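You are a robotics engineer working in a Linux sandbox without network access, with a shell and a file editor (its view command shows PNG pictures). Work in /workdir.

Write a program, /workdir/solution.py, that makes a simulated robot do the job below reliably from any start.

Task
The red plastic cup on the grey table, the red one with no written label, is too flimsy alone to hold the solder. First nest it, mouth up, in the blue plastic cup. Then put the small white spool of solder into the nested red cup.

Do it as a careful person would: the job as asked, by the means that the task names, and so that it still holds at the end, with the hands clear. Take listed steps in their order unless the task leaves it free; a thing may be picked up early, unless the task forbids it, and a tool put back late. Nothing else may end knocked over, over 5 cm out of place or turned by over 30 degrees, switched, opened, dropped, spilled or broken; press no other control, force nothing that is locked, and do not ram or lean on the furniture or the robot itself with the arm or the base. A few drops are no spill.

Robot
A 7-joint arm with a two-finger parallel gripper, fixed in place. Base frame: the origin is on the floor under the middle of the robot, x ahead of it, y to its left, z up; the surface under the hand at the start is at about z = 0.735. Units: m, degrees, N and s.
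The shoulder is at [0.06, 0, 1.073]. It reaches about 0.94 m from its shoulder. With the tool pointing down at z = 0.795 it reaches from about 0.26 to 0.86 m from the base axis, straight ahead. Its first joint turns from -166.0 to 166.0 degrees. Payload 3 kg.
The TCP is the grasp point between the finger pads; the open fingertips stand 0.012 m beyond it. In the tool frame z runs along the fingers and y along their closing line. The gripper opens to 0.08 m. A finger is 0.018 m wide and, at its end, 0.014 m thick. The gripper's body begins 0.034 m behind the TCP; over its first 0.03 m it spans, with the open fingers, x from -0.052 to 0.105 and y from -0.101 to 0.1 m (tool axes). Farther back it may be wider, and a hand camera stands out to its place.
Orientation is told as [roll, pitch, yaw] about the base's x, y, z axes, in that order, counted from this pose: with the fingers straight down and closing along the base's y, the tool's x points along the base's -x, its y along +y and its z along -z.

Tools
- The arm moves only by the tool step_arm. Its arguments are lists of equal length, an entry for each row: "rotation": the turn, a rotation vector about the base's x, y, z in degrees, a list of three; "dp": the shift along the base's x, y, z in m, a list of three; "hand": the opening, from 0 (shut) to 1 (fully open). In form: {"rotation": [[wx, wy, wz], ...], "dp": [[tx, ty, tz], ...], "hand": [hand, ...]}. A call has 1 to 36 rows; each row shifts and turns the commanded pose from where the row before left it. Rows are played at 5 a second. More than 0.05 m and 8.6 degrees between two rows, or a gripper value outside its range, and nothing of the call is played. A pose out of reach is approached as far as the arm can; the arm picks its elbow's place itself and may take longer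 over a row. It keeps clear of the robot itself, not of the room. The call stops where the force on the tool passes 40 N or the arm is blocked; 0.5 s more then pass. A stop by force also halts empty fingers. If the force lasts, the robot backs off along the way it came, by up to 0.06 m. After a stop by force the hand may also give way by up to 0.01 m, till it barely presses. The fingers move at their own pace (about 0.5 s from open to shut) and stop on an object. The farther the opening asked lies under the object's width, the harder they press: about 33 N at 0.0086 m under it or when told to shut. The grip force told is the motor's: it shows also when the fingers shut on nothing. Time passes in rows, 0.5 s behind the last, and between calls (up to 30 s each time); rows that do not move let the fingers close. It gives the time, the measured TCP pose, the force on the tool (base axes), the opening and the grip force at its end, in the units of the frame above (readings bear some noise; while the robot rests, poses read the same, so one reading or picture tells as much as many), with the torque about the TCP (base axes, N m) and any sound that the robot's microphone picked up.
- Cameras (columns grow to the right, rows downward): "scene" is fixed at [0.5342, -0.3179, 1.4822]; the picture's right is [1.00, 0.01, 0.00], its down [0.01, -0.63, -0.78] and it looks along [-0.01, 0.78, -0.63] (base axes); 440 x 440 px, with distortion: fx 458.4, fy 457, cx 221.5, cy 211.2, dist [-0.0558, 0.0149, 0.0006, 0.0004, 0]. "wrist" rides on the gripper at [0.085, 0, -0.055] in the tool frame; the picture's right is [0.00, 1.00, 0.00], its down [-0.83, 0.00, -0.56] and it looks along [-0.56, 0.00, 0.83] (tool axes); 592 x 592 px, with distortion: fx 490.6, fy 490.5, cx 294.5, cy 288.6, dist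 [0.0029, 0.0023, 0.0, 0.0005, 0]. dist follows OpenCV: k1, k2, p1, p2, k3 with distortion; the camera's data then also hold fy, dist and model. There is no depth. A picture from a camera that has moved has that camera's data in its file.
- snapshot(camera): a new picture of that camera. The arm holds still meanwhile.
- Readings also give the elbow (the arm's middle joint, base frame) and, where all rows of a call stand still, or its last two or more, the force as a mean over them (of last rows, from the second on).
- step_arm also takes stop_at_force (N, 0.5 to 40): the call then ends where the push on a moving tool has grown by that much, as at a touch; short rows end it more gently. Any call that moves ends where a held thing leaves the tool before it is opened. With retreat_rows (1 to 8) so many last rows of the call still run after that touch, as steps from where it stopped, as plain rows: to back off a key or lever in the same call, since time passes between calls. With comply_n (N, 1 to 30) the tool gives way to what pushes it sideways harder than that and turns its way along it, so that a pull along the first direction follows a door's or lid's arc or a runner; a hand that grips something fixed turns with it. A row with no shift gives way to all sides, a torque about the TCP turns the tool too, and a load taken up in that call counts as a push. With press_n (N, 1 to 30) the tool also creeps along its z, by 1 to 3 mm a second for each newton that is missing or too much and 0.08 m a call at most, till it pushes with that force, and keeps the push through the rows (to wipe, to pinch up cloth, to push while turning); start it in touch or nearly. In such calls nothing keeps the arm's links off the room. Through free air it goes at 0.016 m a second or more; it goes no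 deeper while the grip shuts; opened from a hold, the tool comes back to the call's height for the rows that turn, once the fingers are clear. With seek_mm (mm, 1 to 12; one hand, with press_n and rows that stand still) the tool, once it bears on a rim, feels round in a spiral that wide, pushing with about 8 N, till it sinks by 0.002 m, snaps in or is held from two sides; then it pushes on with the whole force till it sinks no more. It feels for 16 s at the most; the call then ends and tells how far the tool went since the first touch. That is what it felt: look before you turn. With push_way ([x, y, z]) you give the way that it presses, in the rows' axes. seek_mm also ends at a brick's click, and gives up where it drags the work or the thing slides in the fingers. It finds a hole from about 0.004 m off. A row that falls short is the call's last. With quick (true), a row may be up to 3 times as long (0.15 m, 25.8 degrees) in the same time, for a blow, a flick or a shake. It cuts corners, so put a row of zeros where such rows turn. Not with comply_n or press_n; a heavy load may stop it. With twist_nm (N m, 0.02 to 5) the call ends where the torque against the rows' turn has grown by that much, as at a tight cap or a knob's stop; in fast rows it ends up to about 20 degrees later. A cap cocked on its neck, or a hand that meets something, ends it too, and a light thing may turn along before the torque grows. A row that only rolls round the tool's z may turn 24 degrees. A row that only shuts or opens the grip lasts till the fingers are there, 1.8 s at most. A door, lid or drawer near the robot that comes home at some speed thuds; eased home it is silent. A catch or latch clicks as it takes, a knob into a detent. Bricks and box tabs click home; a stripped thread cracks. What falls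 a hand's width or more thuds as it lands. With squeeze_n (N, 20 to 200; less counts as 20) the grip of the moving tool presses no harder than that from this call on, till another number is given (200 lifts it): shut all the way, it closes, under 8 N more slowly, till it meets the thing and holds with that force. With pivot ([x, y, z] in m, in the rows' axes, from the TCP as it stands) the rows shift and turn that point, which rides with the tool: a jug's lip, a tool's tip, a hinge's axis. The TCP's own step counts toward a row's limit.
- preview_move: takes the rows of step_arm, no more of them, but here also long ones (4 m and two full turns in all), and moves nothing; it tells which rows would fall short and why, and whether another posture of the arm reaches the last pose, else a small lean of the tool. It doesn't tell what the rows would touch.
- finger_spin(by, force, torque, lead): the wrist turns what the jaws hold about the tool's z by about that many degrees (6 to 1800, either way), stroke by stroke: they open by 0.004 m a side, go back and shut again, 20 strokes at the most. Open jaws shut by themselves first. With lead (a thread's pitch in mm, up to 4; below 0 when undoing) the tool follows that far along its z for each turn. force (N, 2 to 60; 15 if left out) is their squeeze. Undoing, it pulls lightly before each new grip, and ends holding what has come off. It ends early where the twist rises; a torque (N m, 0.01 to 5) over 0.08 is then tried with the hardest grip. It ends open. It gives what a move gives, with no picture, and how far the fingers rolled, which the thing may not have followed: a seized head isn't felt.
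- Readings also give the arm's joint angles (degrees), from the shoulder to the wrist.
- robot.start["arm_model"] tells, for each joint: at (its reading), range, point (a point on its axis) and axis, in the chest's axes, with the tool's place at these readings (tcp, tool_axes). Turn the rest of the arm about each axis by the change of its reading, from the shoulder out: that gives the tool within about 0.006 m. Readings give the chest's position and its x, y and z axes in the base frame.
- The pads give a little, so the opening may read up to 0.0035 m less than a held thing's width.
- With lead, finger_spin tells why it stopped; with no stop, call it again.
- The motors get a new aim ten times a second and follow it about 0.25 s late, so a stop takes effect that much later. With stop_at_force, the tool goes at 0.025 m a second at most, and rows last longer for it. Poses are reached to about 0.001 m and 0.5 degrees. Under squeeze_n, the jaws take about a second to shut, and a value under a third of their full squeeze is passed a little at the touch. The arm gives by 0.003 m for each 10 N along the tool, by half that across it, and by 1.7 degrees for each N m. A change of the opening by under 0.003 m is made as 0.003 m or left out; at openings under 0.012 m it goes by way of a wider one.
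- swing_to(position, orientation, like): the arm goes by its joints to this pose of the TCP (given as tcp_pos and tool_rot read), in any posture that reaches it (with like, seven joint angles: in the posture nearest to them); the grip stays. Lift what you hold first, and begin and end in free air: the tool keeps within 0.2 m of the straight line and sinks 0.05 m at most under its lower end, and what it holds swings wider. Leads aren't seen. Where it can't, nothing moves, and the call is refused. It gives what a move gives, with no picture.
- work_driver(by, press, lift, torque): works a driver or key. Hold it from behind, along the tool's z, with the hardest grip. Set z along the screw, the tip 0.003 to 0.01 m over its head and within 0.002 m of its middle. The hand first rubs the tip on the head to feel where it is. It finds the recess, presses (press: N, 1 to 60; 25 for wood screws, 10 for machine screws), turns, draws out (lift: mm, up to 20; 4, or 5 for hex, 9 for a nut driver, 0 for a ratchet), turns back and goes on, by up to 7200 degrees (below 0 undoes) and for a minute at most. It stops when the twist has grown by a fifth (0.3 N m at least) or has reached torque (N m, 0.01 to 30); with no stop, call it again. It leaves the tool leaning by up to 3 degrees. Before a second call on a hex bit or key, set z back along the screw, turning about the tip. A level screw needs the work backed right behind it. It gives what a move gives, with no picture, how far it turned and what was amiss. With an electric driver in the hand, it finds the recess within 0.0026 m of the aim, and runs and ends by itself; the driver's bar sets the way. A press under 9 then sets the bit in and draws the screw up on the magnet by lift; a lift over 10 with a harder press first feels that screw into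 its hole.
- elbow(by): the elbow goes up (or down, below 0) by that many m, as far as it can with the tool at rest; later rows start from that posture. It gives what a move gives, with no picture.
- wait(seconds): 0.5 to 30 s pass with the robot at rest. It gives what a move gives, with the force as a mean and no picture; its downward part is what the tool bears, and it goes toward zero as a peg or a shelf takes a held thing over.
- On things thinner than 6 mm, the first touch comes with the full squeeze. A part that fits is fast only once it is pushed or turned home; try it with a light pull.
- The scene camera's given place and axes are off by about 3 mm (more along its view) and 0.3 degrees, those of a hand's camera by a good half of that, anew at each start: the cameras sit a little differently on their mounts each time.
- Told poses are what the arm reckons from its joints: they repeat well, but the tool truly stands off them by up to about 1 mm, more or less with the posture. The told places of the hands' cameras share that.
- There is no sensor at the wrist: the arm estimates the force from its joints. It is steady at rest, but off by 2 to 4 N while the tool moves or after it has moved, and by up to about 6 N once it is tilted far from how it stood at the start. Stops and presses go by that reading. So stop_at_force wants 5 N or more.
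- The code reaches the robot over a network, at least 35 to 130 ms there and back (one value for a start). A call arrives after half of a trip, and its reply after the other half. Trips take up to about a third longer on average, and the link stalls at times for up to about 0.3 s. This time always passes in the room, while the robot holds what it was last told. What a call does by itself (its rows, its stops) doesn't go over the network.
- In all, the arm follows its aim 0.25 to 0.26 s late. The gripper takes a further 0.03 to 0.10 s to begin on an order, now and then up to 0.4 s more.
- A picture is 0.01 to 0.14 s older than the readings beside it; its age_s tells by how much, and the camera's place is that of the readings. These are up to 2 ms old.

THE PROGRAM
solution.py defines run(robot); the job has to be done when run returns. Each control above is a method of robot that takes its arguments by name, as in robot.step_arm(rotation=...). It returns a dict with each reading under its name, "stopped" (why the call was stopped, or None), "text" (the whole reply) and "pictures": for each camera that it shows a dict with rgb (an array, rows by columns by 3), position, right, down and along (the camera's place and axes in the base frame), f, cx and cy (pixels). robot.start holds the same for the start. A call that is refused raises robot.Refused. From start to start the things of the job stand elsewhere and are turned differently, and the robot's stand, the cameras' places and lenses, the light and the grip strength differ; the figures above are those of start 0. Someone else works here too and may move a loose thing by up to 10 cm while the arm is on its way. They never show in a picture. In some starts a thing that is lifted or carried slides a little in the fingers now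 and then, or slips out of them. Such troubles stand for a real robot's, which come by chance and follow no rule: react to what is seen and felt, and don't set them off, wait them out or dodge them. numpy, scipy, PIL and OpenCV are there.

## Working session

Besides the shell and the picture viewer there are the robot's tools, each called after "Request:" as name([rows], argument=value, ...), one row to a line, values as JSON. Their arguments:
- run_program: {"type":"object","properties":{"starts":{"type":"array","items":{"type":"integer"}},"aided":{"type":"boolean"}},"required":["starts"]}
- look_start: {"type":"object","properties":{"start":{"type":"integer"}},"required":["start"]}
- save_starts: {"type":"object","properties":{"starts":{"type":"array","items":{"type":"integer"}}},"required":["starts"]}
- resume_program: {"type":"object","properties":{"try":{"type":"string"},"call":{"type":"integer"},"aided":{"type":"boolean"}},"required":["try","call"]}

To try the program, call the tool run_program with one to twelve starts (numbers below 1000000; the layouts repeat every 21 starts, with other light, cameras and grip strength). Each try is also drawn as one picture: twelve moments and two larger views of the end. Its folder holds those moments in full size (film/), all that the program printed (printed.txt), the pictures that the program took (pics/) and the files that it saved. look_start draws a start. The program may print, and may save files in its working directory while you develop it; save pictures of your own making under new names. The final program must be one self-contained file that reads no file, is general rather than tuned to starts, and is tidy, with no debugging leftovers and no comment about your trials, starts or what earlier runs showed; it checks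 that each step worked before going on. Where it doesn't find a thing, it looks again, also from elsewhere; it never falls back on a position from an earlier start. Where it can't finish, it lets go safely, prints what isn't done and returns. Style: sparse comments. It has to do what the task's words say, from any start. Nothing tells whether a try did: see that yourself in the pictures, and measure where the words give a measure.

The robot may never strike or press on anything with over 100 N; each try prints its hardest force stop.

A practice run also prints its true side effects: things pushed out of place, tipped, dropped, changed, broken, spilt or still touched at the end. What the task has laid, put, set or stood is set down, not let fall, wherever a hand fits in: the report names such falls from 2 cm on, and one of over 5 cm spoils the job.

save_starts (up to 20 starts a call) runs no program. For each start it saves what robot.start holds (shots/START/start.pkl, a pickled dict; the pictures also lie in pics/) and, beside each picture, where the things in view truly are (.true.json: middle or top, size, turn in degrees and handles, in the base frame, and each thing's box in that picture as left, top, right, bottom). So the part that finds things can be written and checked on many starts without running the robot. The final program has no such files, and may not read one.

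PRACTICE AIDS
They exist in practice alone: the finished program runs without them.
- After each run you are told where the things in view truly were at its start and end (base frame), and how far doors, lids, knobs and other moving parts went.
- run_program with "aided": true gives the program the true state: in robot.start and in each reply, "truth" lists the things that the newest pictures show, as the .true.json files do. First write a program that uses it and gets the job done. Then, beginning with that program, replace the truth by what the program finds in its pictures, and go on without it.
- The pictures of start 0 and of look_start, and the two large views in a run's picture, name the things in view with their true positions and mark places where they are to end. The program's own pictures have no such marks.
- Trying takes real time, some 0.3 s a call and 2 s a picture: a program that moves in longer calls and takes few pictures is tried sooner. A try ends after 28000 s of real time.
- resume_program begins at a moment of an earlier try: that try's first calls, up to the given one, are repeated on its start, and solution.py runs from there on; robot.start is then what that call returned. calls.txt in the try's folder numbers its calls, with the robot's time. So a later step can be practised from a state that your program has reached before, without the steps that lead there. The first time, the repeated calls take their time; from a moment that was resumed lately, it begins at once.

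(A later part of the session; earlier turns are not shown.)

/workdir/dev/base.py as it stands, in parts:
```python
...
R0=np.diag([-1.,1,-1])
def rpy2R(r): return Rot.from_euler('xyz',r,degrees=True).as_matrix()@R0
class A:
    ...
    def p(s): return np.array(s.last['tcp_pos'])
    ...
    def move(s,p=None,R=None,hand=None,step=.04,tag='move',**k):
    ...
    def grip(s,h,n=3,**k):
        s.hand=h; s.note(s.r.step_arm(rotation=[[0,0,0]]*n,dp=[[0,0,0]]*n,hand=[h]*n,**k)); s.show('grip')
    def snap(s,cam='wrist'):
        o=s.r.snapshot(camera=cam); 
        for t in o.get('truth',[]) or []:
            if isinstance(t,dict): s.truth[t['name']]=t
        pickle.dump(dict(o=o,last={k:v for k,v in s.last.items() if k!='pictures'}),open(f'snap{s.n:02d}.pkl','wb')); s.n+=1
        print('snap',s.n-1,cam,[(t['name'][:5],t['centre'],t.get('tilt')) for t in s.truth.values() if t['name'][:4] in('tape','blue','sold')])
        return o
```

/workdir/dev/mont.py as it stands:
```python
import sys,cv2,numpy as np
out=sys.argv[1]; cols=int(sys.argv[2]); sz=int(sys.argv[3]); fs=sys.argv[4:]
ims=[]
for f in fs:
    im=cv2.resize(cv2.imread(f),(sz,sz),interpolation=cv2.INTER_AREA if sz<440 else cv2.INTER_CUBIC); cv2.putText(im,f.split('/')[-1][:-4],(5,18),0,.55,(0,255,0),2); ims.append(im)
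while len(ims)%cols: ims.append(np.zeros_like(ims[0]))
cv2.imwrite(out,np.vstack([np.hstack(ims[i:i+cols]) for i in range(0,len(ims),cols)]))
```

Request:
resume_program(try="runs/005_start16", call=54, aided=true)

```text
start 16: the program ran to its end; ended at 74 s after 17 calls; force stops 1, the hardest at 40 N; side effects: none; picture: runs/006_start16/film.png
truly, at the start (base frame, m): taped plastic cup middle [0.613, 0.423, 0.795], turned 53.0 degrees; blue plastic cup middle [0.375, 0.499, 0.795], turned -69.0 degrees; solder spool middle [0.559, 0.123, 0.75], turned 150.0 degrees
truly, at the end (base frame, m): taped plastic cup middle [0.375, 0.522, 0.819], turned 53.0 degrees; blue plastic cup middle [0.377, 0.524, 0.795], turned -72.0 degrees; solder spool middle [0.376, 0.524, 0.792], turned -163.0 degrees; motor cable middle [0.681, 0.52, 0.785]; motor cable middle [0.687, 0.528, 0.791]; motor cable middle [0.694, 0.535, 0.798]; motor cable middle [0.704, 0.541, 0.813]; carton lid middle [0.655, 0.652, 0.77], turned to -0.0 degrees (shut 0.0, open 150.0); small carton middle [0.665, 0.662, 0.753], turned -45.0 degrees; screwdriver middle [0.56, 0.768, 0.747], turned -115.0 degrees; inlet connector middle [0.698, 0.347, 0.747], turned -15.0 degrees; limit switch middle [0.744, 0.571, 0.743], turned -70.0 degrees
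truly, parts that move: emergency stop button slides from 0 (shut) to 8 (open) mm: 0 at the start, 0 to 0 on the way, 0 at the end; carton lid turns from 0 (shut) to 150 (open) degrees: -0 at the start, -0 to -0 on the way, -0 at the end; cabinet mains switch turns from -10 (shut) to 10 (open) degrees: 10 at the start, 10 to 10 on the way, 10 at the end; enable button slides from 0 (shut) to 4 (open) mm: -0 at the start, -0 to -0 on the way, -0 at the end
8, 0.16, 0.924], 180)]
move 67.7 [0.3755, 0.5176, 0.9402] [0.0, 0.1, 0.0] F [0.1, -0.2, -0.7] T [0.08, -0.21, -0.08] w 0.0558 28.6 [57.9, 18.7, 0.7, 113.8, -0.2, 47.6, 58.7] None [] None
snap 2 wrist [('taped', [0.375, 0.517, 0.819], 0), ('blue ', [0.377, 0.519, 0.795], 0), ('solde', [0.375, 0.517, 0.924], 180)]
snap 3 scene [('taped', [0.375, 0.517, 0.819], 0), ('blue ', [0.377, 0.519, 0.795], 0), ('solde', [0.375, 0.517, 0.924], 180)]
move 71.2 [0.3768, 0.517, 0.889] [-0.1, 0.1, 0.0] F [-0.1, 0.5, 1.8] T [-0.09, -0.01, -0.11] w 0.0558 29.4 [57.6, 23.7, 0.9, 114.8, -0.5, 41.7, 58.8] stopped in row 13: the force on the tool changed by as much as was asked; the commanded pose now lies on the row's line, as far along as the tool got [] None
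snap 4 wrist [('taped', [0.375, 0.516, 0.819], 0), ('blue ', [0.376, 0.518, 0.795], 0), ('solde', [0.376, 0.517, 0.873], 180)]
snap 5 scene [('taped', [0.375, 0.516, 0.819], 0), ('blue ', [0.376, 0.518, 0.795], 0), ('solde', [0.376, 0.517, 0.873], 180)]
grip 72.4 [0.3769, 0.5173, 0.8913] [-0.3, 0.1, 0.0] F [0.2, 0.3, 1.7] T [-0.19, -0.01, -0.08] w 0.0598 0.4 [57.7, 23.6, 0.9, 114.5, -0.6, 42.3, 58.9] stopped in row 2: the force on the tool passed its limit at 40 N (the readings are from after the stop); the commanded pose is now the measured one [] None
time_s: 72.4
tcp_pos: [0.3769, 0.5173, 0.8913]
tool_rot: [-0.3, 0.1, 0.0]
force: [0.2, 0.3, 1.7]
mean force: [-0.33, -0.16, 4.51]
wrist_torque: [-0.19, -0.01, -0.08]
width: 0.0598
grip_force: 0.4
joint angles: [57.7, 23.6, 0.9, 114.5, -0.6, 42.3, 58.9]
elbow: [0.1671, 0.1721, 1.329]
joints allow a turn about the tool's z of: [90.0, -300.0]
chest position: [0.0001, -0.0001, 1.073]
chest axes: [[1.0, 0.0, 0.0001], [0.0, 1.0, 0.0001], [-0.0001, -0.0001, 1.0]]
stops so far: 1, the hardest at 40 N
stopped in row 2: the force on the tool passed its limit at 40 N (the readings are from after the stop); the commanded pose is now the measured one
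snap 6 wrist [('taped', [0.375, 0.522, 0.819], 0), ('blue ', [0.377, 0.524, 0.795], 0), ('solde', [0.377, 0.523, 0.794], 175)]
move 74.0 [0.3745, 0.5168, 0.9681] [-0.2, 0.1, 0.0] F [-0.5, 1.5, -1.9] T [-0.1, -0.17, -0.11] w 0.0598 0.0 [57.3, 16.3, 1.4, 112.8, -0.5, 51.2, 59.0] None [] None
snap 7 wrist [('taped', [0.375, 0.522, 0.819], 0), ('blue ', [0.377, 0.524, 0.795], 0), ('solde', [0.376, 0.524, 0.792], 173)]
snap 8 scene [('taped', [0.375, 0.522, 0.819], 0), ('blue ', [0.377, 0.524, 0.795], 0), ('solde', [0.376, 0.524, 0.792], 173)]
```

```bash
cd /workdir/runs/006_start16; cut -c1-200 printed.txt | sed -E 's/T \[[^]]*\]//' | head -7;  cd pics; python3 /workdir/dev/mont.py /workdir/pics/m.png 3 500 $(ls *wrist.png | tail -4) $(ls *scene.png | tail -2)
```

```text
snap 0 wrist [('taped', [0.375, 0.517, 0.819], 0), ('blue ', [0.377, 0.519, 0.795], 0), ('solde', [0.489, 0.16, 0.75], 180)]
move 56.7 [0.489, 0.1603, 0.9396] [0.1, 0.2, 0.0] F [0.1, 1.2, -0.3]  w 0.0799 0.1 [36.3, -3.4, -15.9, 144.2, -1.3, 39.1, 21.3] None [] None
move 58.6 [0.4893, 0.1598, 0.7663] [-0.1, 0.2, 0.0] F [-1.8, 0.6, -1.1]  w 0.0799 0.1 [30.8, 24.1, -7.8, 142.7, 13.5, 13.8, 10.5] None [] None
grip 60.6 [0.4895, 0.1602, 0.766] [0.1, 0.1, 0.0] F [-2.1, 0.3, -0.7]  w 0.0564 30.7 [30.6, 24.2, -7.6, 142.7, 13.7, 13.8, 10.3] None [] None
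move 63.1 [0.4878, 0.1598, 0.9393] [0.0, 0.2, 0.0] F [0.0, -1.5, -3.7]  w 0.0564 31.1 [34.9, -3.5, -14.5, 144.4, -1.3, 39.1, 21.4] None [] None
snap 1 wrist [('taped', [0.375, 0.517, 0.819], 0), ('blue ', [0.377, 0.519, 0.795], 0), ('solde', [0.488, 0.16, 0.924], 180)]
move 67.7 [0.3755, 0.5176, 0.9402] [0.0, 0.1, 0.0] F [0.1, -0.2, -0.7]  w 0.0558 28.6 [57.9, 18.7, 0.7, 113.8, -0.2, 47.6, 58.7] None [] None
```

View /workdir/pics/m.png

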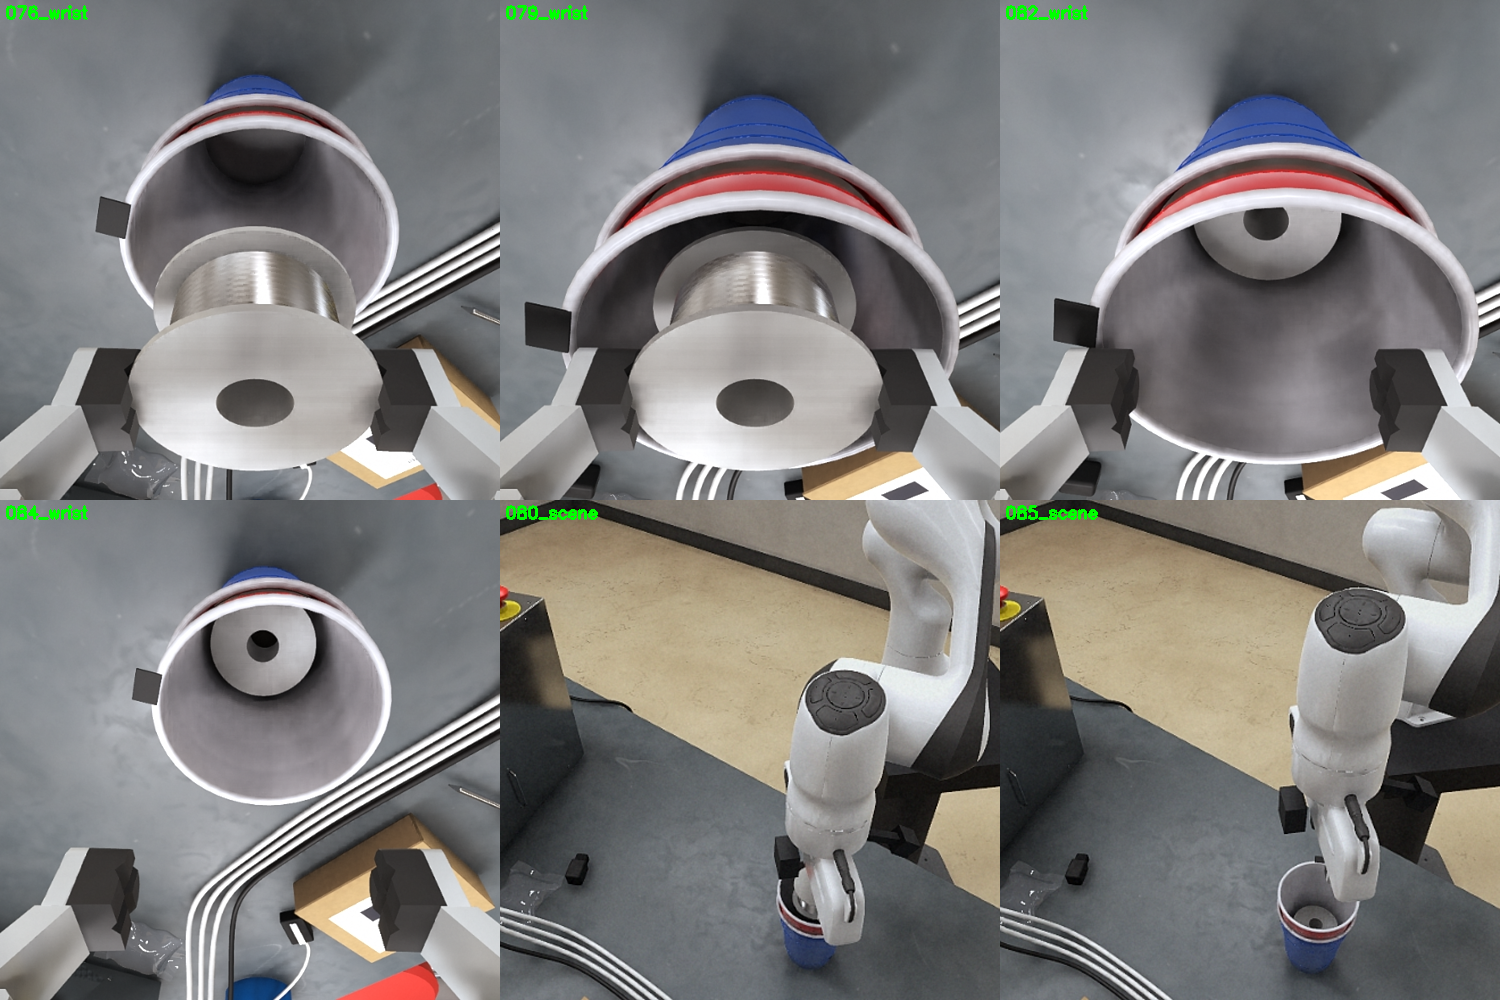

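```bash
cd /workdir; cat dev/base.py > solution.py; cat >> solution.py <<'E'
def lean(yaw,tilt,side):
    return Rot.from_euler('z',yaw,degrees=True).as_matrix()@Rot.from_euler('x',-side*tilt,degrees=True).as_matrix()@R0
def run(robot):
    a=A(robot)
    red=np.array(a.truth['taped plastic cup']['centre']); blue=np.array(a.truth['blue plastic cup']['centre']); sp=np.array(a.truth['solder spool']['centre'])
    a.move([a.p[0],a.p[1],1.3])
    a.move([.5,.1,1.3]); a.snap()
    a.move([blue[0],blue[1],1.0]); a.snap()
    for yaw in (120,60,0,-50):
        d=np.array([np.cos(np.radians(yaw)),np.sin(np.radians(yaw))])
        a.move([*(blue[:2]-.03*d),.90],rpy2R([0,0,yaw])); a.snap()
    a.move([blue[0],blue[1],1.0]); 
    a.move([red[0],red[1],1.0],rpy2R([0,0,0])); a.snap()
    off=np.array([0,.0445])
    g=red[:2]+off
    for depth,tilt in ((.010,8),(.014,8),(.002,10),(.010,10)):
        red=np.array(a.truth['taped plastic cup']['centre']); g=red[:2]+off
        print('== depth',depth,tilt)
        a.move([g[0],g[1]+.005,.89],lean(0,tilt,1),hand=.4)
        a.move([*g,.855-depth],step=.02)
        a.grip(0,6,squeeze_n=30); a.snap()
        a.move([*g,.87-depth],step=.01); a.snap()
        a.move([*g,.855-depth],step=.01)
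        a.grip(.25,3)
        a.move([g[0],g[1]+.005,.89]); a.snap()
    a.move([sp[0],sp[1],.95],rpy2R([0,0,0]),hand=1)
    for z in (.762,.757,.752,.749):
        sp=np.array(a.truth['solder spool']['centre'])
        print('== spool',z)
        a.move([sp[0],sp[1],.80],hand=1)
        a.move([sp[0],sp[1],z],step=.02)
        a.grip(0,6,squeeze_n=30)
        a.move([sp[0],sp[1],z+.015],step=.01); a.snap()
        a.move([sp[0],sp[1],z],step=.01)
        a.grip(1); a.move([sp[0],sp[1],.80]); a.snap()
E
```

```text
(no output)
```

Request:
run_program(starts=[9], aided=true)

```text
start 9: the program ran to its end; ended at 102 s after 93 calls; force stops 0; side effects: none; picture: runs/007_start9/film.png
truly, at the start (base frame, m): taped plastic cup middle [0.593, 0.356, 0.795], turned 93.0 degrees; blue plastic cup middle [0.335, 0.441, 0.795], turned -134.0 degrees; solder spool middle [0.5, 0.101, 0.75], turned 58.0 degrees; emergency stop button middle [0.768, 0.044, 1.09], slid to 0.0 (shut 0.0, open 0.008); enable button middle [0.729, -0.015, 0.853], slid to -0.0 (shut 0.0, open 0.004)
truly, at the end (base frame, m): taped plastic cup middle [0.599, 0.354, 0.795], turned 100.0 degrees; blue plastic cup middle [0.42, 0.482, 0.795], turned -136.0 degrees; solder spool middle [0.502, 0.099, 0.75], turned 57.0 degrees; inlet connector middle [0.698, 0.277, 0.747], turned -15.0 degrees; parts bag middle [0.776, 0.317, 0.751]; drive cabinet middle [0.88, 0.12, 0.905], turned -28.0 degrees; motor cable middle [0.681, 0.449, 0.785]; emergency stop button middle [0.768, 0.044, 1.09], slid to 0.0 (shut 0.0, open 0.008); motor cable middle [0.687, 0.457, 0.791]; motor cable middle [0.694, 0.464, 0.798]; motor cable middle [0.704, 0.47, 0.813]
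truly, parts that move: emergency stop button slides from 0 (shut) to 8 (open) mm: 0 at the start, 0 to 0 on the way, 0 at the end; enable button slides from 0 (shut) to 4 (open) mm: -0 at the start, -0 to -0 on the way, -0 at the end; carton lid turns from 0 (shut) to 150 (open) degrees: -0 at the start, -0 to -0 on the way, -0 at the end
, 1.3, 143.6, -3.1, 10.5, 14.9] None [] None
grip 87.3 [0.5005, 0.1003, 0.7518] [0.0, -0.1, 0.2] F [1.0, -0.3, -0.6] T [0.18, 0.23, -0.01] w 0.0458 28.6 [11.0, 25.9, 1.2, 143.6, -3.1, 10.4, 15.0] None [] None
move 88.4 [0.5011, 0.1003, 0.7673] [0.0, -0.1, 0.2] F [0.3, -0.2, -1.0] T [0.09, 0.24, -0.04] w 0.0458 28.9 [10.8, 23.2, 1.5, 144.3, -2.9, 12.4, 14.8] None [] None
snap 23 wrist [('taped', [0.599, 0.354, 0.795], 0), ('blue ', [0.42, 0.482, 0.795], 0), ('solde', [0.501, 0.1, 0.766], 0)]
move 89.5 [0.5017, 0.0997, 0.752] [0.0, -0.2, 0.2] F [-2.5, -1.7, 11.2] T [-0.3, 0.32, 0.06] w 0.0458 28.7 [10.9, 26.0, 1.2, 143.4, -3.1, 10.4, 14.8] None [] None
grip 90.9 [0.5017, 0.0997, 0.7521] [0.0, -0.2, 0.2] F [0.9, 0.8, -0.1] T [0.02, 0.22, 0.04] w 0.0796 0.1 [11.0, 26.0, 1.2, 143.4, -3.1, 10.5, 14.9] None [] None
move 92.1 [0.5005, 0.1006, 0.8] [0.0, -0.2, 0.2] F [-0.3, 0.6, -0.6] T [0.09, 0.04, 0.06] w 0.0796 0.0 [10.4, 17.3, 2.1, 145.8, -2.4, 16.8, 14.4] None [] None
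snap 24 wrist [('taped', [0.599, 0.354, 0.795], 0), ('blue ', [0.42, 0.482, 0.795], 0), ('solde', [0.502, 0.099, 0.75], 0)]
== spool 0.749
move 93.0 [0.5021, 0.0984, 0.8003] [0.0, -0.1, 0.2] F [-0.3, 0.5, -0.4] T [0.07, 0.11, 0.02] w 0.0796 0.1 [10.1, 17.4, 2.1, 145.6, -2.3, 16.9, 14.0] None [] None
move 94.1 [0.5024, 0.0996, 0.749] [0.0, -0.1, 0.2] F [-0.4, 0.6, 0.8] T [0.19, -0.05, 0.11] w 0.0796 0.0 [11.0, 26.6, 1.1, 143.1, -3.1, 10.2, 14.8] None [] None
grip 96.9 [0.5022, 0.0996, 0.749] [0.0, -0.1, 0.2] F [-0.4, 0.4, 0.4] T [0.18, -0.06, 0.1] w 0.0458 28.4 [11.0, 26.5, 1.1, 143.2, -3.1, 10.2, 14.8] None [] None
move 97.9 [0.5018, 0.098, 0.7639] [0.0, -0.1, 0.2] F [-0.3, -0.2, -1.9] T [0.14, 0.07, -0.05] w 0.0458 28.7 [10.6, 23.8, 1.4, 144.1, -2.9, 12.0, 14.5] None [] None
snap 25 wrist [('taped', [0.599, 0.354, 0.795], 0), ('blue ', [0.42, 0.482, 0.795], 0), ('solde', [0.502, 0.098, 0.765], 0)]
move 99.0 [0.5024, 0.0994, 0.7488] [0.0, -0.1, 0.2] F [0.2, 0.8, 0.6] T [0.03, 0.0, -0.07] w 0.0458 28.5 [11.0, 26.6, 1.1, 143.1, -3.1, 10.2, 14.8] None [] None
grip 100.4 [0.5024, 0.0994, 0.7488] [0.0, -0.1, 0.2] F [0.1, 0.7, 0.6] T [0.01, 0.06, -0.08] w 0.0798 0.1 [11.0, 26.6, 1.1, 143.1, -3.1, 10.2, 14.8] None [] None
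move 101.4 [0.5017, 0.099, 0.8004] [0.0, -0.2, 0.2] F [0.2, 0.4, -0.6] T [0.05, 0.14, -0.06] w 0.0798 0.1 [10.2, 17.3, 2.0, 145.7, -2.4, 16.9, 14.1] None [] None
snap 26 wrist [('taped', [0.599, 0.354, 0.795], 0), ('blue ', [0.42, 0.482, 0.795], 0), ('solde', [0.502, 0.099, 0.75], 0)]
```

```bash
cd /workdir/runs/007_start9; grep -E "^(==|snap|grip)|stopped" printed.txt | cut -c1-150 | sed -E 's/T \[[^]]*\]//' | head -52;  cd pics; python3 /workdir/dev/mont.py /workdir/pics/m.png 4 440 $(ls *wrist.png | sed -n '2,8p;10p;13p;19p;23p;25p')
```

```text
snap 0 wrist [('taped', [0.593, 0.356, 0.795], 0), ('blue ', [0.335, 0.441, 0.795], 0), ('solde', [0.5, 0.101, 0.75], 0)]
snap 1 wrist [('taped', [0.593, 0.356, 0.795], 0), ('blue ', [0.335, 0.441, 0.795], 0), ('solde', [0.5, 0.101, 0.75], 0)]
snap 2 wrist [('taped', [0.593, 0.356, 0.795], 0), ('blue ', [0.42, 0.482, 0.795], 0), ('solde', [0.5, 0.101, 0.75], 0)]
snap 3 wrist [('taped', [0.593, 0.356, 0.795], 0), ('blue ', [0.42, 0.482, 0.795], 0), ('solde', [0.5, 0.101, 0.75], 0)]
snap 4 wrist [('taped', [0.593, 0.356, 0.795], 0), ('blue ', [0.42, 0.482, 0.795], 0), ('solde', [0.5, 0.101, 0.75], 0)]
snap 5 wrist [('taped', [0.593, 0.356, 0.795], 0), ('blue ', [0.42, 0.482, 0.795], 0), ('solde', [0.5, 0.101, 0.75], 0)]
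snap 6 wrist [('taped', [0.593, 0.356, 0.795], 0), ('blue ', [0.42, 0.482, 0.795], 0), ('solde', [0.5, 0.101, 0.75], 0)]
== depth 0.01 8
grip 27.4 [0.5929, 0.3999, 0.8452] [-8.1, 0.0, 0.2] F [0.6, -0.5, 0.2]  w 0.0044 35.7 [29.7, 39.7, 9.9, 94.6, -16.2, 52.3, 48.1] 
snap 7 wrist [('taped', [0.594, 0.354, 0.795], 0), ('blue ', [0.42, 0.482, 0.795], 0), ('solde', [0.5, 0.101, 0.75], 0)]
snap 8 wrist [('taped', [0.594, 0.355, 0.811], 0), ('blue ', [0.42, 0.482, 0.795], 0), ('solde', [0.5, 0.101, 0.75], 0)]
grip 31.0 [0.5925, 0.4008, 0.845] [-8.1, 0.0, 0.2] F [0.7, -0.2, -0.6]  w 0.0203 0.1 [29.9, 39.7, 9.8, 94.5, -16.1, 52.4, 48.1] Non
snap 9 wrist [('taped', [0.594, 0.355, 0.795], 0), ('blue ', [0.42, 0.482, 0.795], 0), ('solde', [0.5, 0.101, 0.75], 0)]
== depth 0.014 8
grip 37.4 [0.5936, 0.3987, 0.8417] [-8.2, 0.0, -0.3] F [0.3, -0.7, -0.3]  w 0.0042 35.7 [30.0, 40.0, 9.4, 94.5, -15.9, 52.0, 48.3]
snap 10 wrist [('taped', [0.595, 0.354, 0.795], 0), ('blue ', [0.42, 0.482, 0.795], 0), ('solde', [0.5, 0.101, 0.75], 0)]
snap 11 wrist [('taped', [0.595, 0.354, 0.809], 0), ('blue ', [0.42, 0.482, 0.795], 0), ('solde', [0.5, 0.101, 0.75], 0)]
grip 40.9 [0.5942, 0.4, 0.8414] [-8.1, -0.1, -0.3] F [-0.2, 1.0, 0.9]  w 0.0201 0.0 [30.1, 40.1, 9.4, 94.3, -15.9, 52.1, 48.3] Non
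snap 12 wrist [('taped', [0.595, 0.355, 0.795], 0), ('blue ', [0.42, 0.482, 0.795], 0), ('solde', [0.5, 0.101, 0.75], 0)]
== depth 0.002 10
grip 46.7 [0.595, 0.3993, 0.8531] [-10.0, -0.3, 0.0] F [0.1, 0.0, -0.1]  w 0.0061 34.4 [31.1, 39.5, 8.7, 93.2, -16.7, 54.9, 48.7]
snap 13 wrist [('taped', [0.596, 0.352, 0.795], 1), ('blue ', [0.42, 0.482, 0.795], 0), ('solde', [0.5, 0.101, 0.75], 0)]
snap 14 wrist [('taped', [0.596, 0.357, 0.807], 5), ('blue ', [0.42, 0.482, 0.795], 0), ('solde', [0.5, 0.101, 0.75], 0)]
grip 50.7 [0.5953, 0.4011, 0.8571] [-10.0, -0.3, 0.0] F [-1.3, 1.1, -0.3]  w 0.0196 0.0 [31.2, 39.3, 8.8, 92.8, -16.6, 55.5, 48.6
snap 15 wrist [('taped', [0.597, 0.354, 0.795], 0), ('blue ', [0.42, 0.482, 0.795], 0), ('solde', [0.5, 0.101, 0.75], 0)]
== depth 0.01 10
grip 56.7 [0.5966, 0.3987, 0.8448] [-10.0, 0.2, 0.0] F [0.8, 0.3, -0.5]  w 0.0032 35.8 [31.1, 40.6, 8.5, 92.5, -16.4, 54.8, 48.2] N
snap 16 wrist [('taped', [0.598, 0.351, 0.797], 2), ('blue ', [0.42, 0.482, 0.795], 0), ('solde', [0.5, 0.101, 0.75], 0)]
snap 17 wrist [('taped', [0.599, 0.35, 0.812], 2), ('blue ', [0.42, 0.482, 0.795], 0), ('solde', [0.5, 0.101, 0.75], 0)]
grip 60.2 [0.5974, 0.3992, 0.8451] [-10.0, 0.2, 0.1] F [-0.3, 1.3, -0.1]  w 0.0201 0.0 [31.2, 40.8, 8.4, 92.2, -16.3, 54.9, 48.1]
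snap 18 wrist [('taped', [0.599, 0.354, 0.795], 0), ('blue ', [0.42, 0.482, 0.795], 0), ('solde', [0.5, 0.101, 0.75], 0)]
== spool 0.762
grip 68.7 [0.5004, 0.1013, 0.7622] [0.0, -0.1, 0.2] F [0.2, 0.6, 0.9]  w 0.0574 27.8 [10.9, 24.0, 1.5, 144.1, -3.0, 11.8, 15.0] No
snap 19 wrist [('taped', [0.599, 0.354, 0.795], 0), ('blue ', [0.42, 0.482, 0.795], 0), ('solde', [0.499, 0.101, 0.765], 0)]
grip 72.2 [0.5002, 0.1005, 0.761] [0.0, -0.1, 0.2] F [0.6, 0.9, 0.8]  w 0.08 0.0 [10.8, 24.2, 1.4, 144.2, -3.0, 11.5, 14.9] None 
snap 20 wrist [('taped', [0.599, 0.354, 0.795], 0), ('blue ', [0.42, 0.482, 0.795], 0), ('solde', [0.501, 0.1, 0.75], 0)]
== spool 0.757
grip 78.0 [0.5014, 0.1006, 0.7566] [0.0, -0.1, 0.2] F [0.5, 0.2, -0.2]  w 0.0458 28.1 [10.9, 25.1, 1.3, 143.7, -3.1, 11.1, 14.9] N
snap 21 wrist [('taped', [0.599, 0.354, 0.795], 0), ('blue ', [0.42, 0.482, 0.795], 0), ('solde', [0.5, 0.099, 0.766], 0)]
grip 81.5 [0.5017, 0.0998, 0.7569] [0.0, -0.1, 0.2] F [-0.2, 0.1, -0.5]  w 0.0796 0.2 [10.8, 25.1, 1.4, 143.7, -3.0, 11.2, 14.8] N
snap 22 wrist [('taped', [0.599, 0.354, 0.795], 0), ('blue ', [0.42, 0.482, 0.795], 0), ('solde', [0.501, 0.1, 0.75], 0)]
== spool 0.752
grip 87.3 [0.5005, 0.1003, 0.7518] [0.0, -0.1, 0.2] F [1.0, -0.3, -0.6]  w 0.0458 28.6 [11.0, 25.9, 1.2, 143.6, -3.1, 10.4, 15.0]
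snap 23 wrist [('taped', [0.599, 0.354, 0.795], 0), ('blue ', [0.42, 0.482, 0.795], 0), ('solde', [0.501, 0.1, 0.766], 0)]
grip 90.9 [0.5017, 0.0997, 0.7521] [0.0, -0.2, 0.2] F [0.9, 0.8, -0.1]  w 0.0796 0.1 [11.0, 26.0, 1.2, 143.4, -3.1, 10.5, 14.9] No
snap 24 wrist [('taped', [0.599, 0.354, 0.795], 0), ('blue ', [0.42, 0.482, 0.795], 0), ('solde', [0.502, 0.099, 0.75], 0)]
== spool 0.749
grip 96.9 [0.5022, 0.0996, 0.749] [0.0, -0.1, 0.2] F [-0.4, 0.4, 0.4]  w 0.0458 28.4 [11.0, 26.5, 1.1, 143.2, -3.1, 10.2, 14.8] No
snap 25 wrist [('taped', [0.599, 0.354, 0.795], 0), ('blue ', [0.42, 0.482, 0.795], 0), ('solde', [0.502, 0.098, 0.765], 0)]
grip 100.4 [0.5024, 0.0994, 0.7488] [0.0, -0.1, 0.2] F [0.1, 0.7, 0.6]  w 0.0798 0.1 [11.0, 26.6, 1.1, 143.1, -3.1, 10.2, 14.8] N
snap 26 wrist [('taped', [0.599, 0.354, 0.795], 0), ('blue ', [0.42, 0.482, 0.795], 0), ('solde', [0.502, 0.099, 0.75], 0)]
```

View /workdir/pics/m.png

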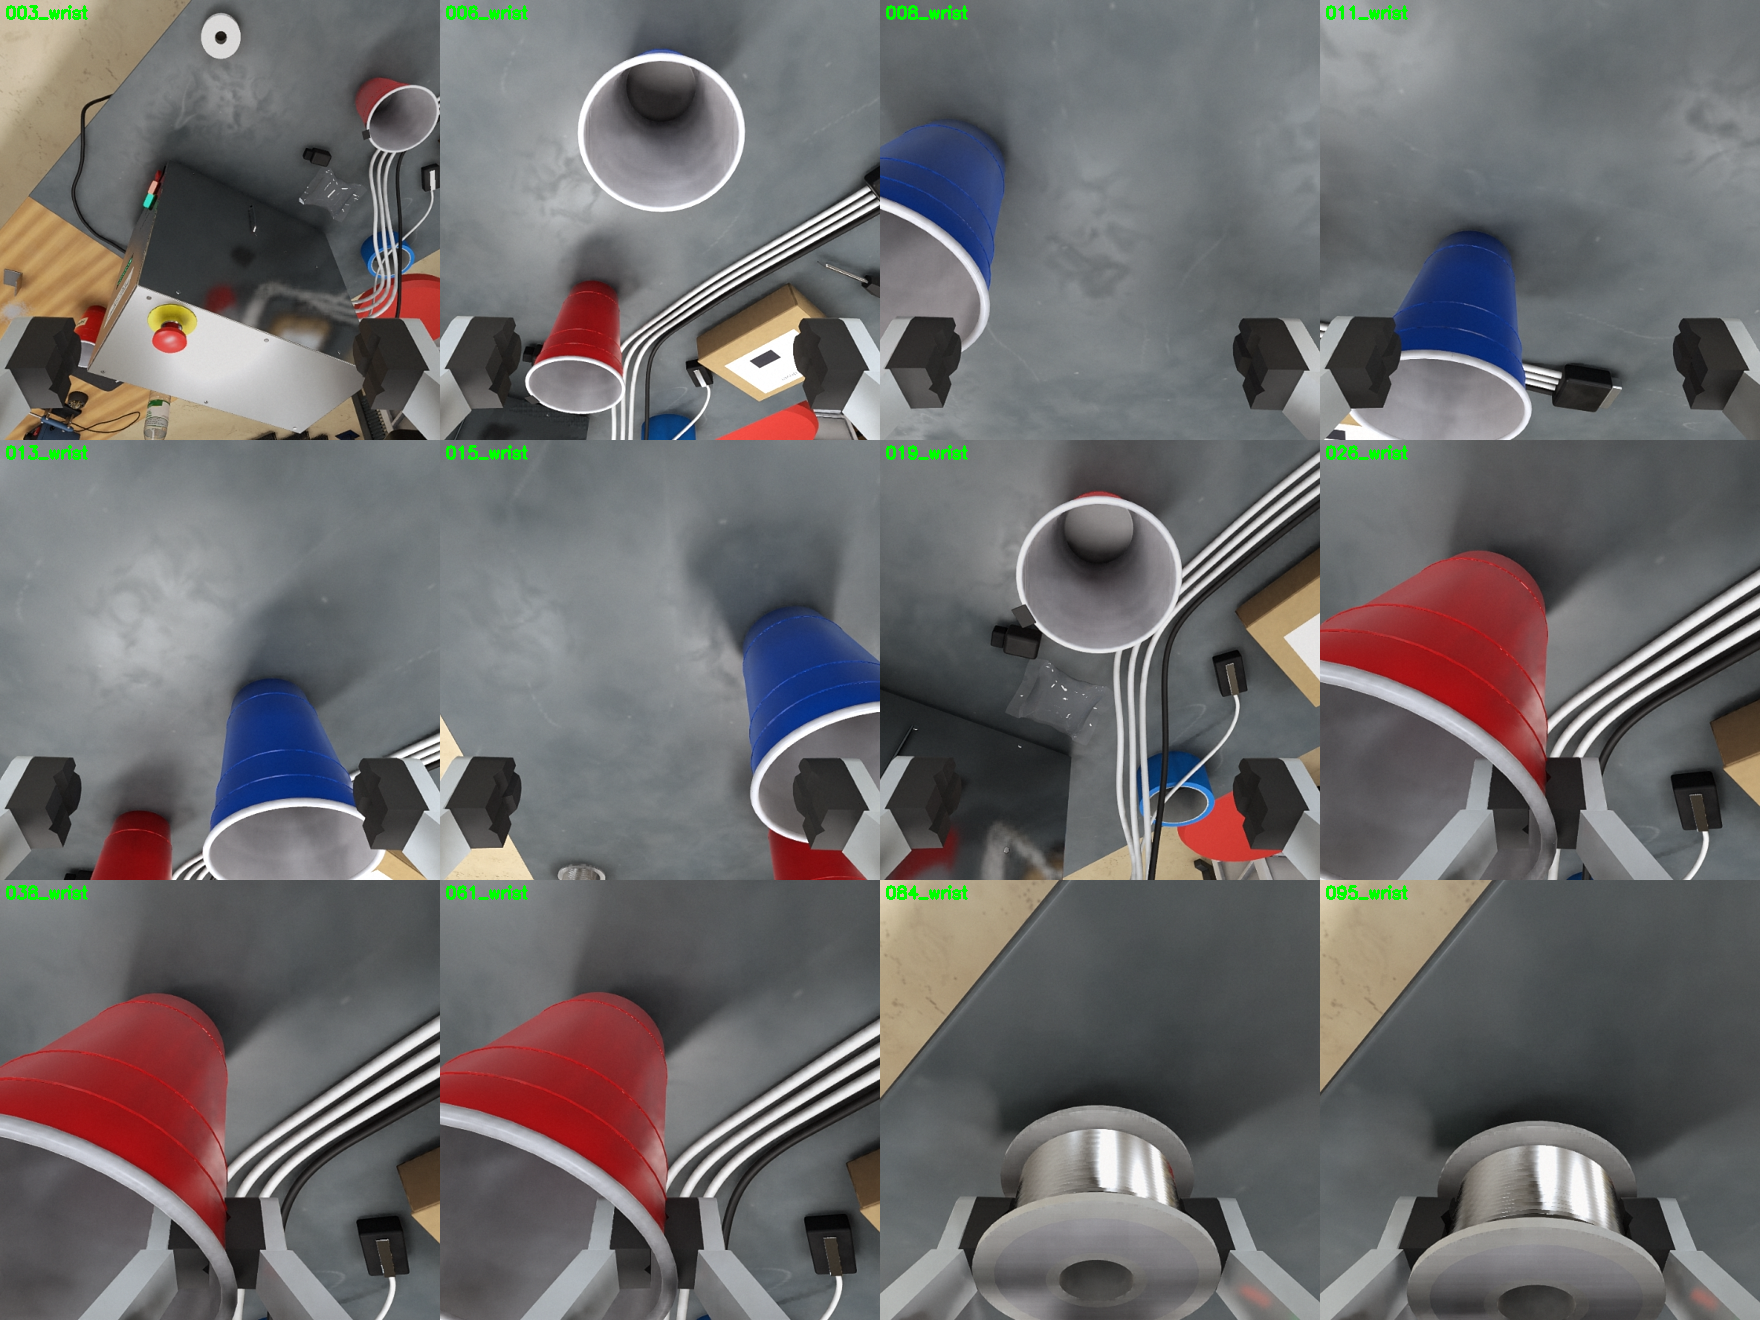

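```bash
cd /workdir; cat dev/base.py > solution.py; cat >> solution.py <<'E'
def lean(yaw,tilt,side):
    return Rot.from_euler('z',yaw,degrees=True).as_matrix()@Rot.from_euler('x',-side*tilt,degrees=True).as_matrix()@R0
def run(robot):
    a=A(robot)
    T=lambda n: np.array([t for k,t in a.truth.items() if k.startswith(n)][0]['centre'])
    def bad(): return a.last['stopped'] or a.last['grip_force']<5
    a.move([a.p[0],a.p[1],1.15])
    off=np.array([0,.0455])
    g=T('tape')[:2]+off
    a.move([*g,1.1],lean(0,8,1),hand=.4)
    for k in range(2):
        g=T('tape')[:2]+off
        a.move([g[0],g[1]+.005,.90]); a.snap()
    g=T('tape')[:2]+off
    a.move([*g,.844],step=.02)
    a.grip(0,4,squeeze_n=30)
    a.move([*g,.99],step=.02); a.snap()
    if bad(): a.r.wait(seconds=1); a.snap(); return
    for k in range(2):
        g=T('blue')[:2]+a.p[:2]-T('tape')[:2]
        a.move([*g,.99],step=.02); a.snap()
        if bad(): a.r.wait(seconds=1); a.snap(); return
    a.move([*g,.89],step=.02)
    a.move([*g,.86],step=.004,stop_at_force=6); a.snap()
    a.grip(.22)
    a.move([g[0],g[1]+.008,.95]); a.snap()
    sp=T('sold')
    a.move([sp[0]-.02,sp[1],.95],rpy2R([0,0,0]),hand=1)
    if sp[0]>.6: return
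    for k in range(2):
        sp=T('sold'); a.move([sp[0],sp[1],.81]); a.snap()
    sp=T('sold')
    a.move([sp[0],sp[1],.755],step=.02)
    a.grip(0,4,squeeze_n=40)
    a.move([sp[0],sp[1],.93],step=.02); a.snap(); 
    if bad(): a.r.wait(seconds=1); a.snap(); return
    for k in range(2):
        c=T('tape'); a.move([c[0],c[1],.93],step=.02); a.snap()
        if bad(): a.r.wait(seconds=1); a.snap(); return
    a.move([c[0],c[1],c[2]+.06+.012+.003],step=.01); a.snap()
    a.grip(.8); a.snap()
    a.move([c[0],c[1],.99],step=.02); a.snap()
E
```

```text
(no output)
```

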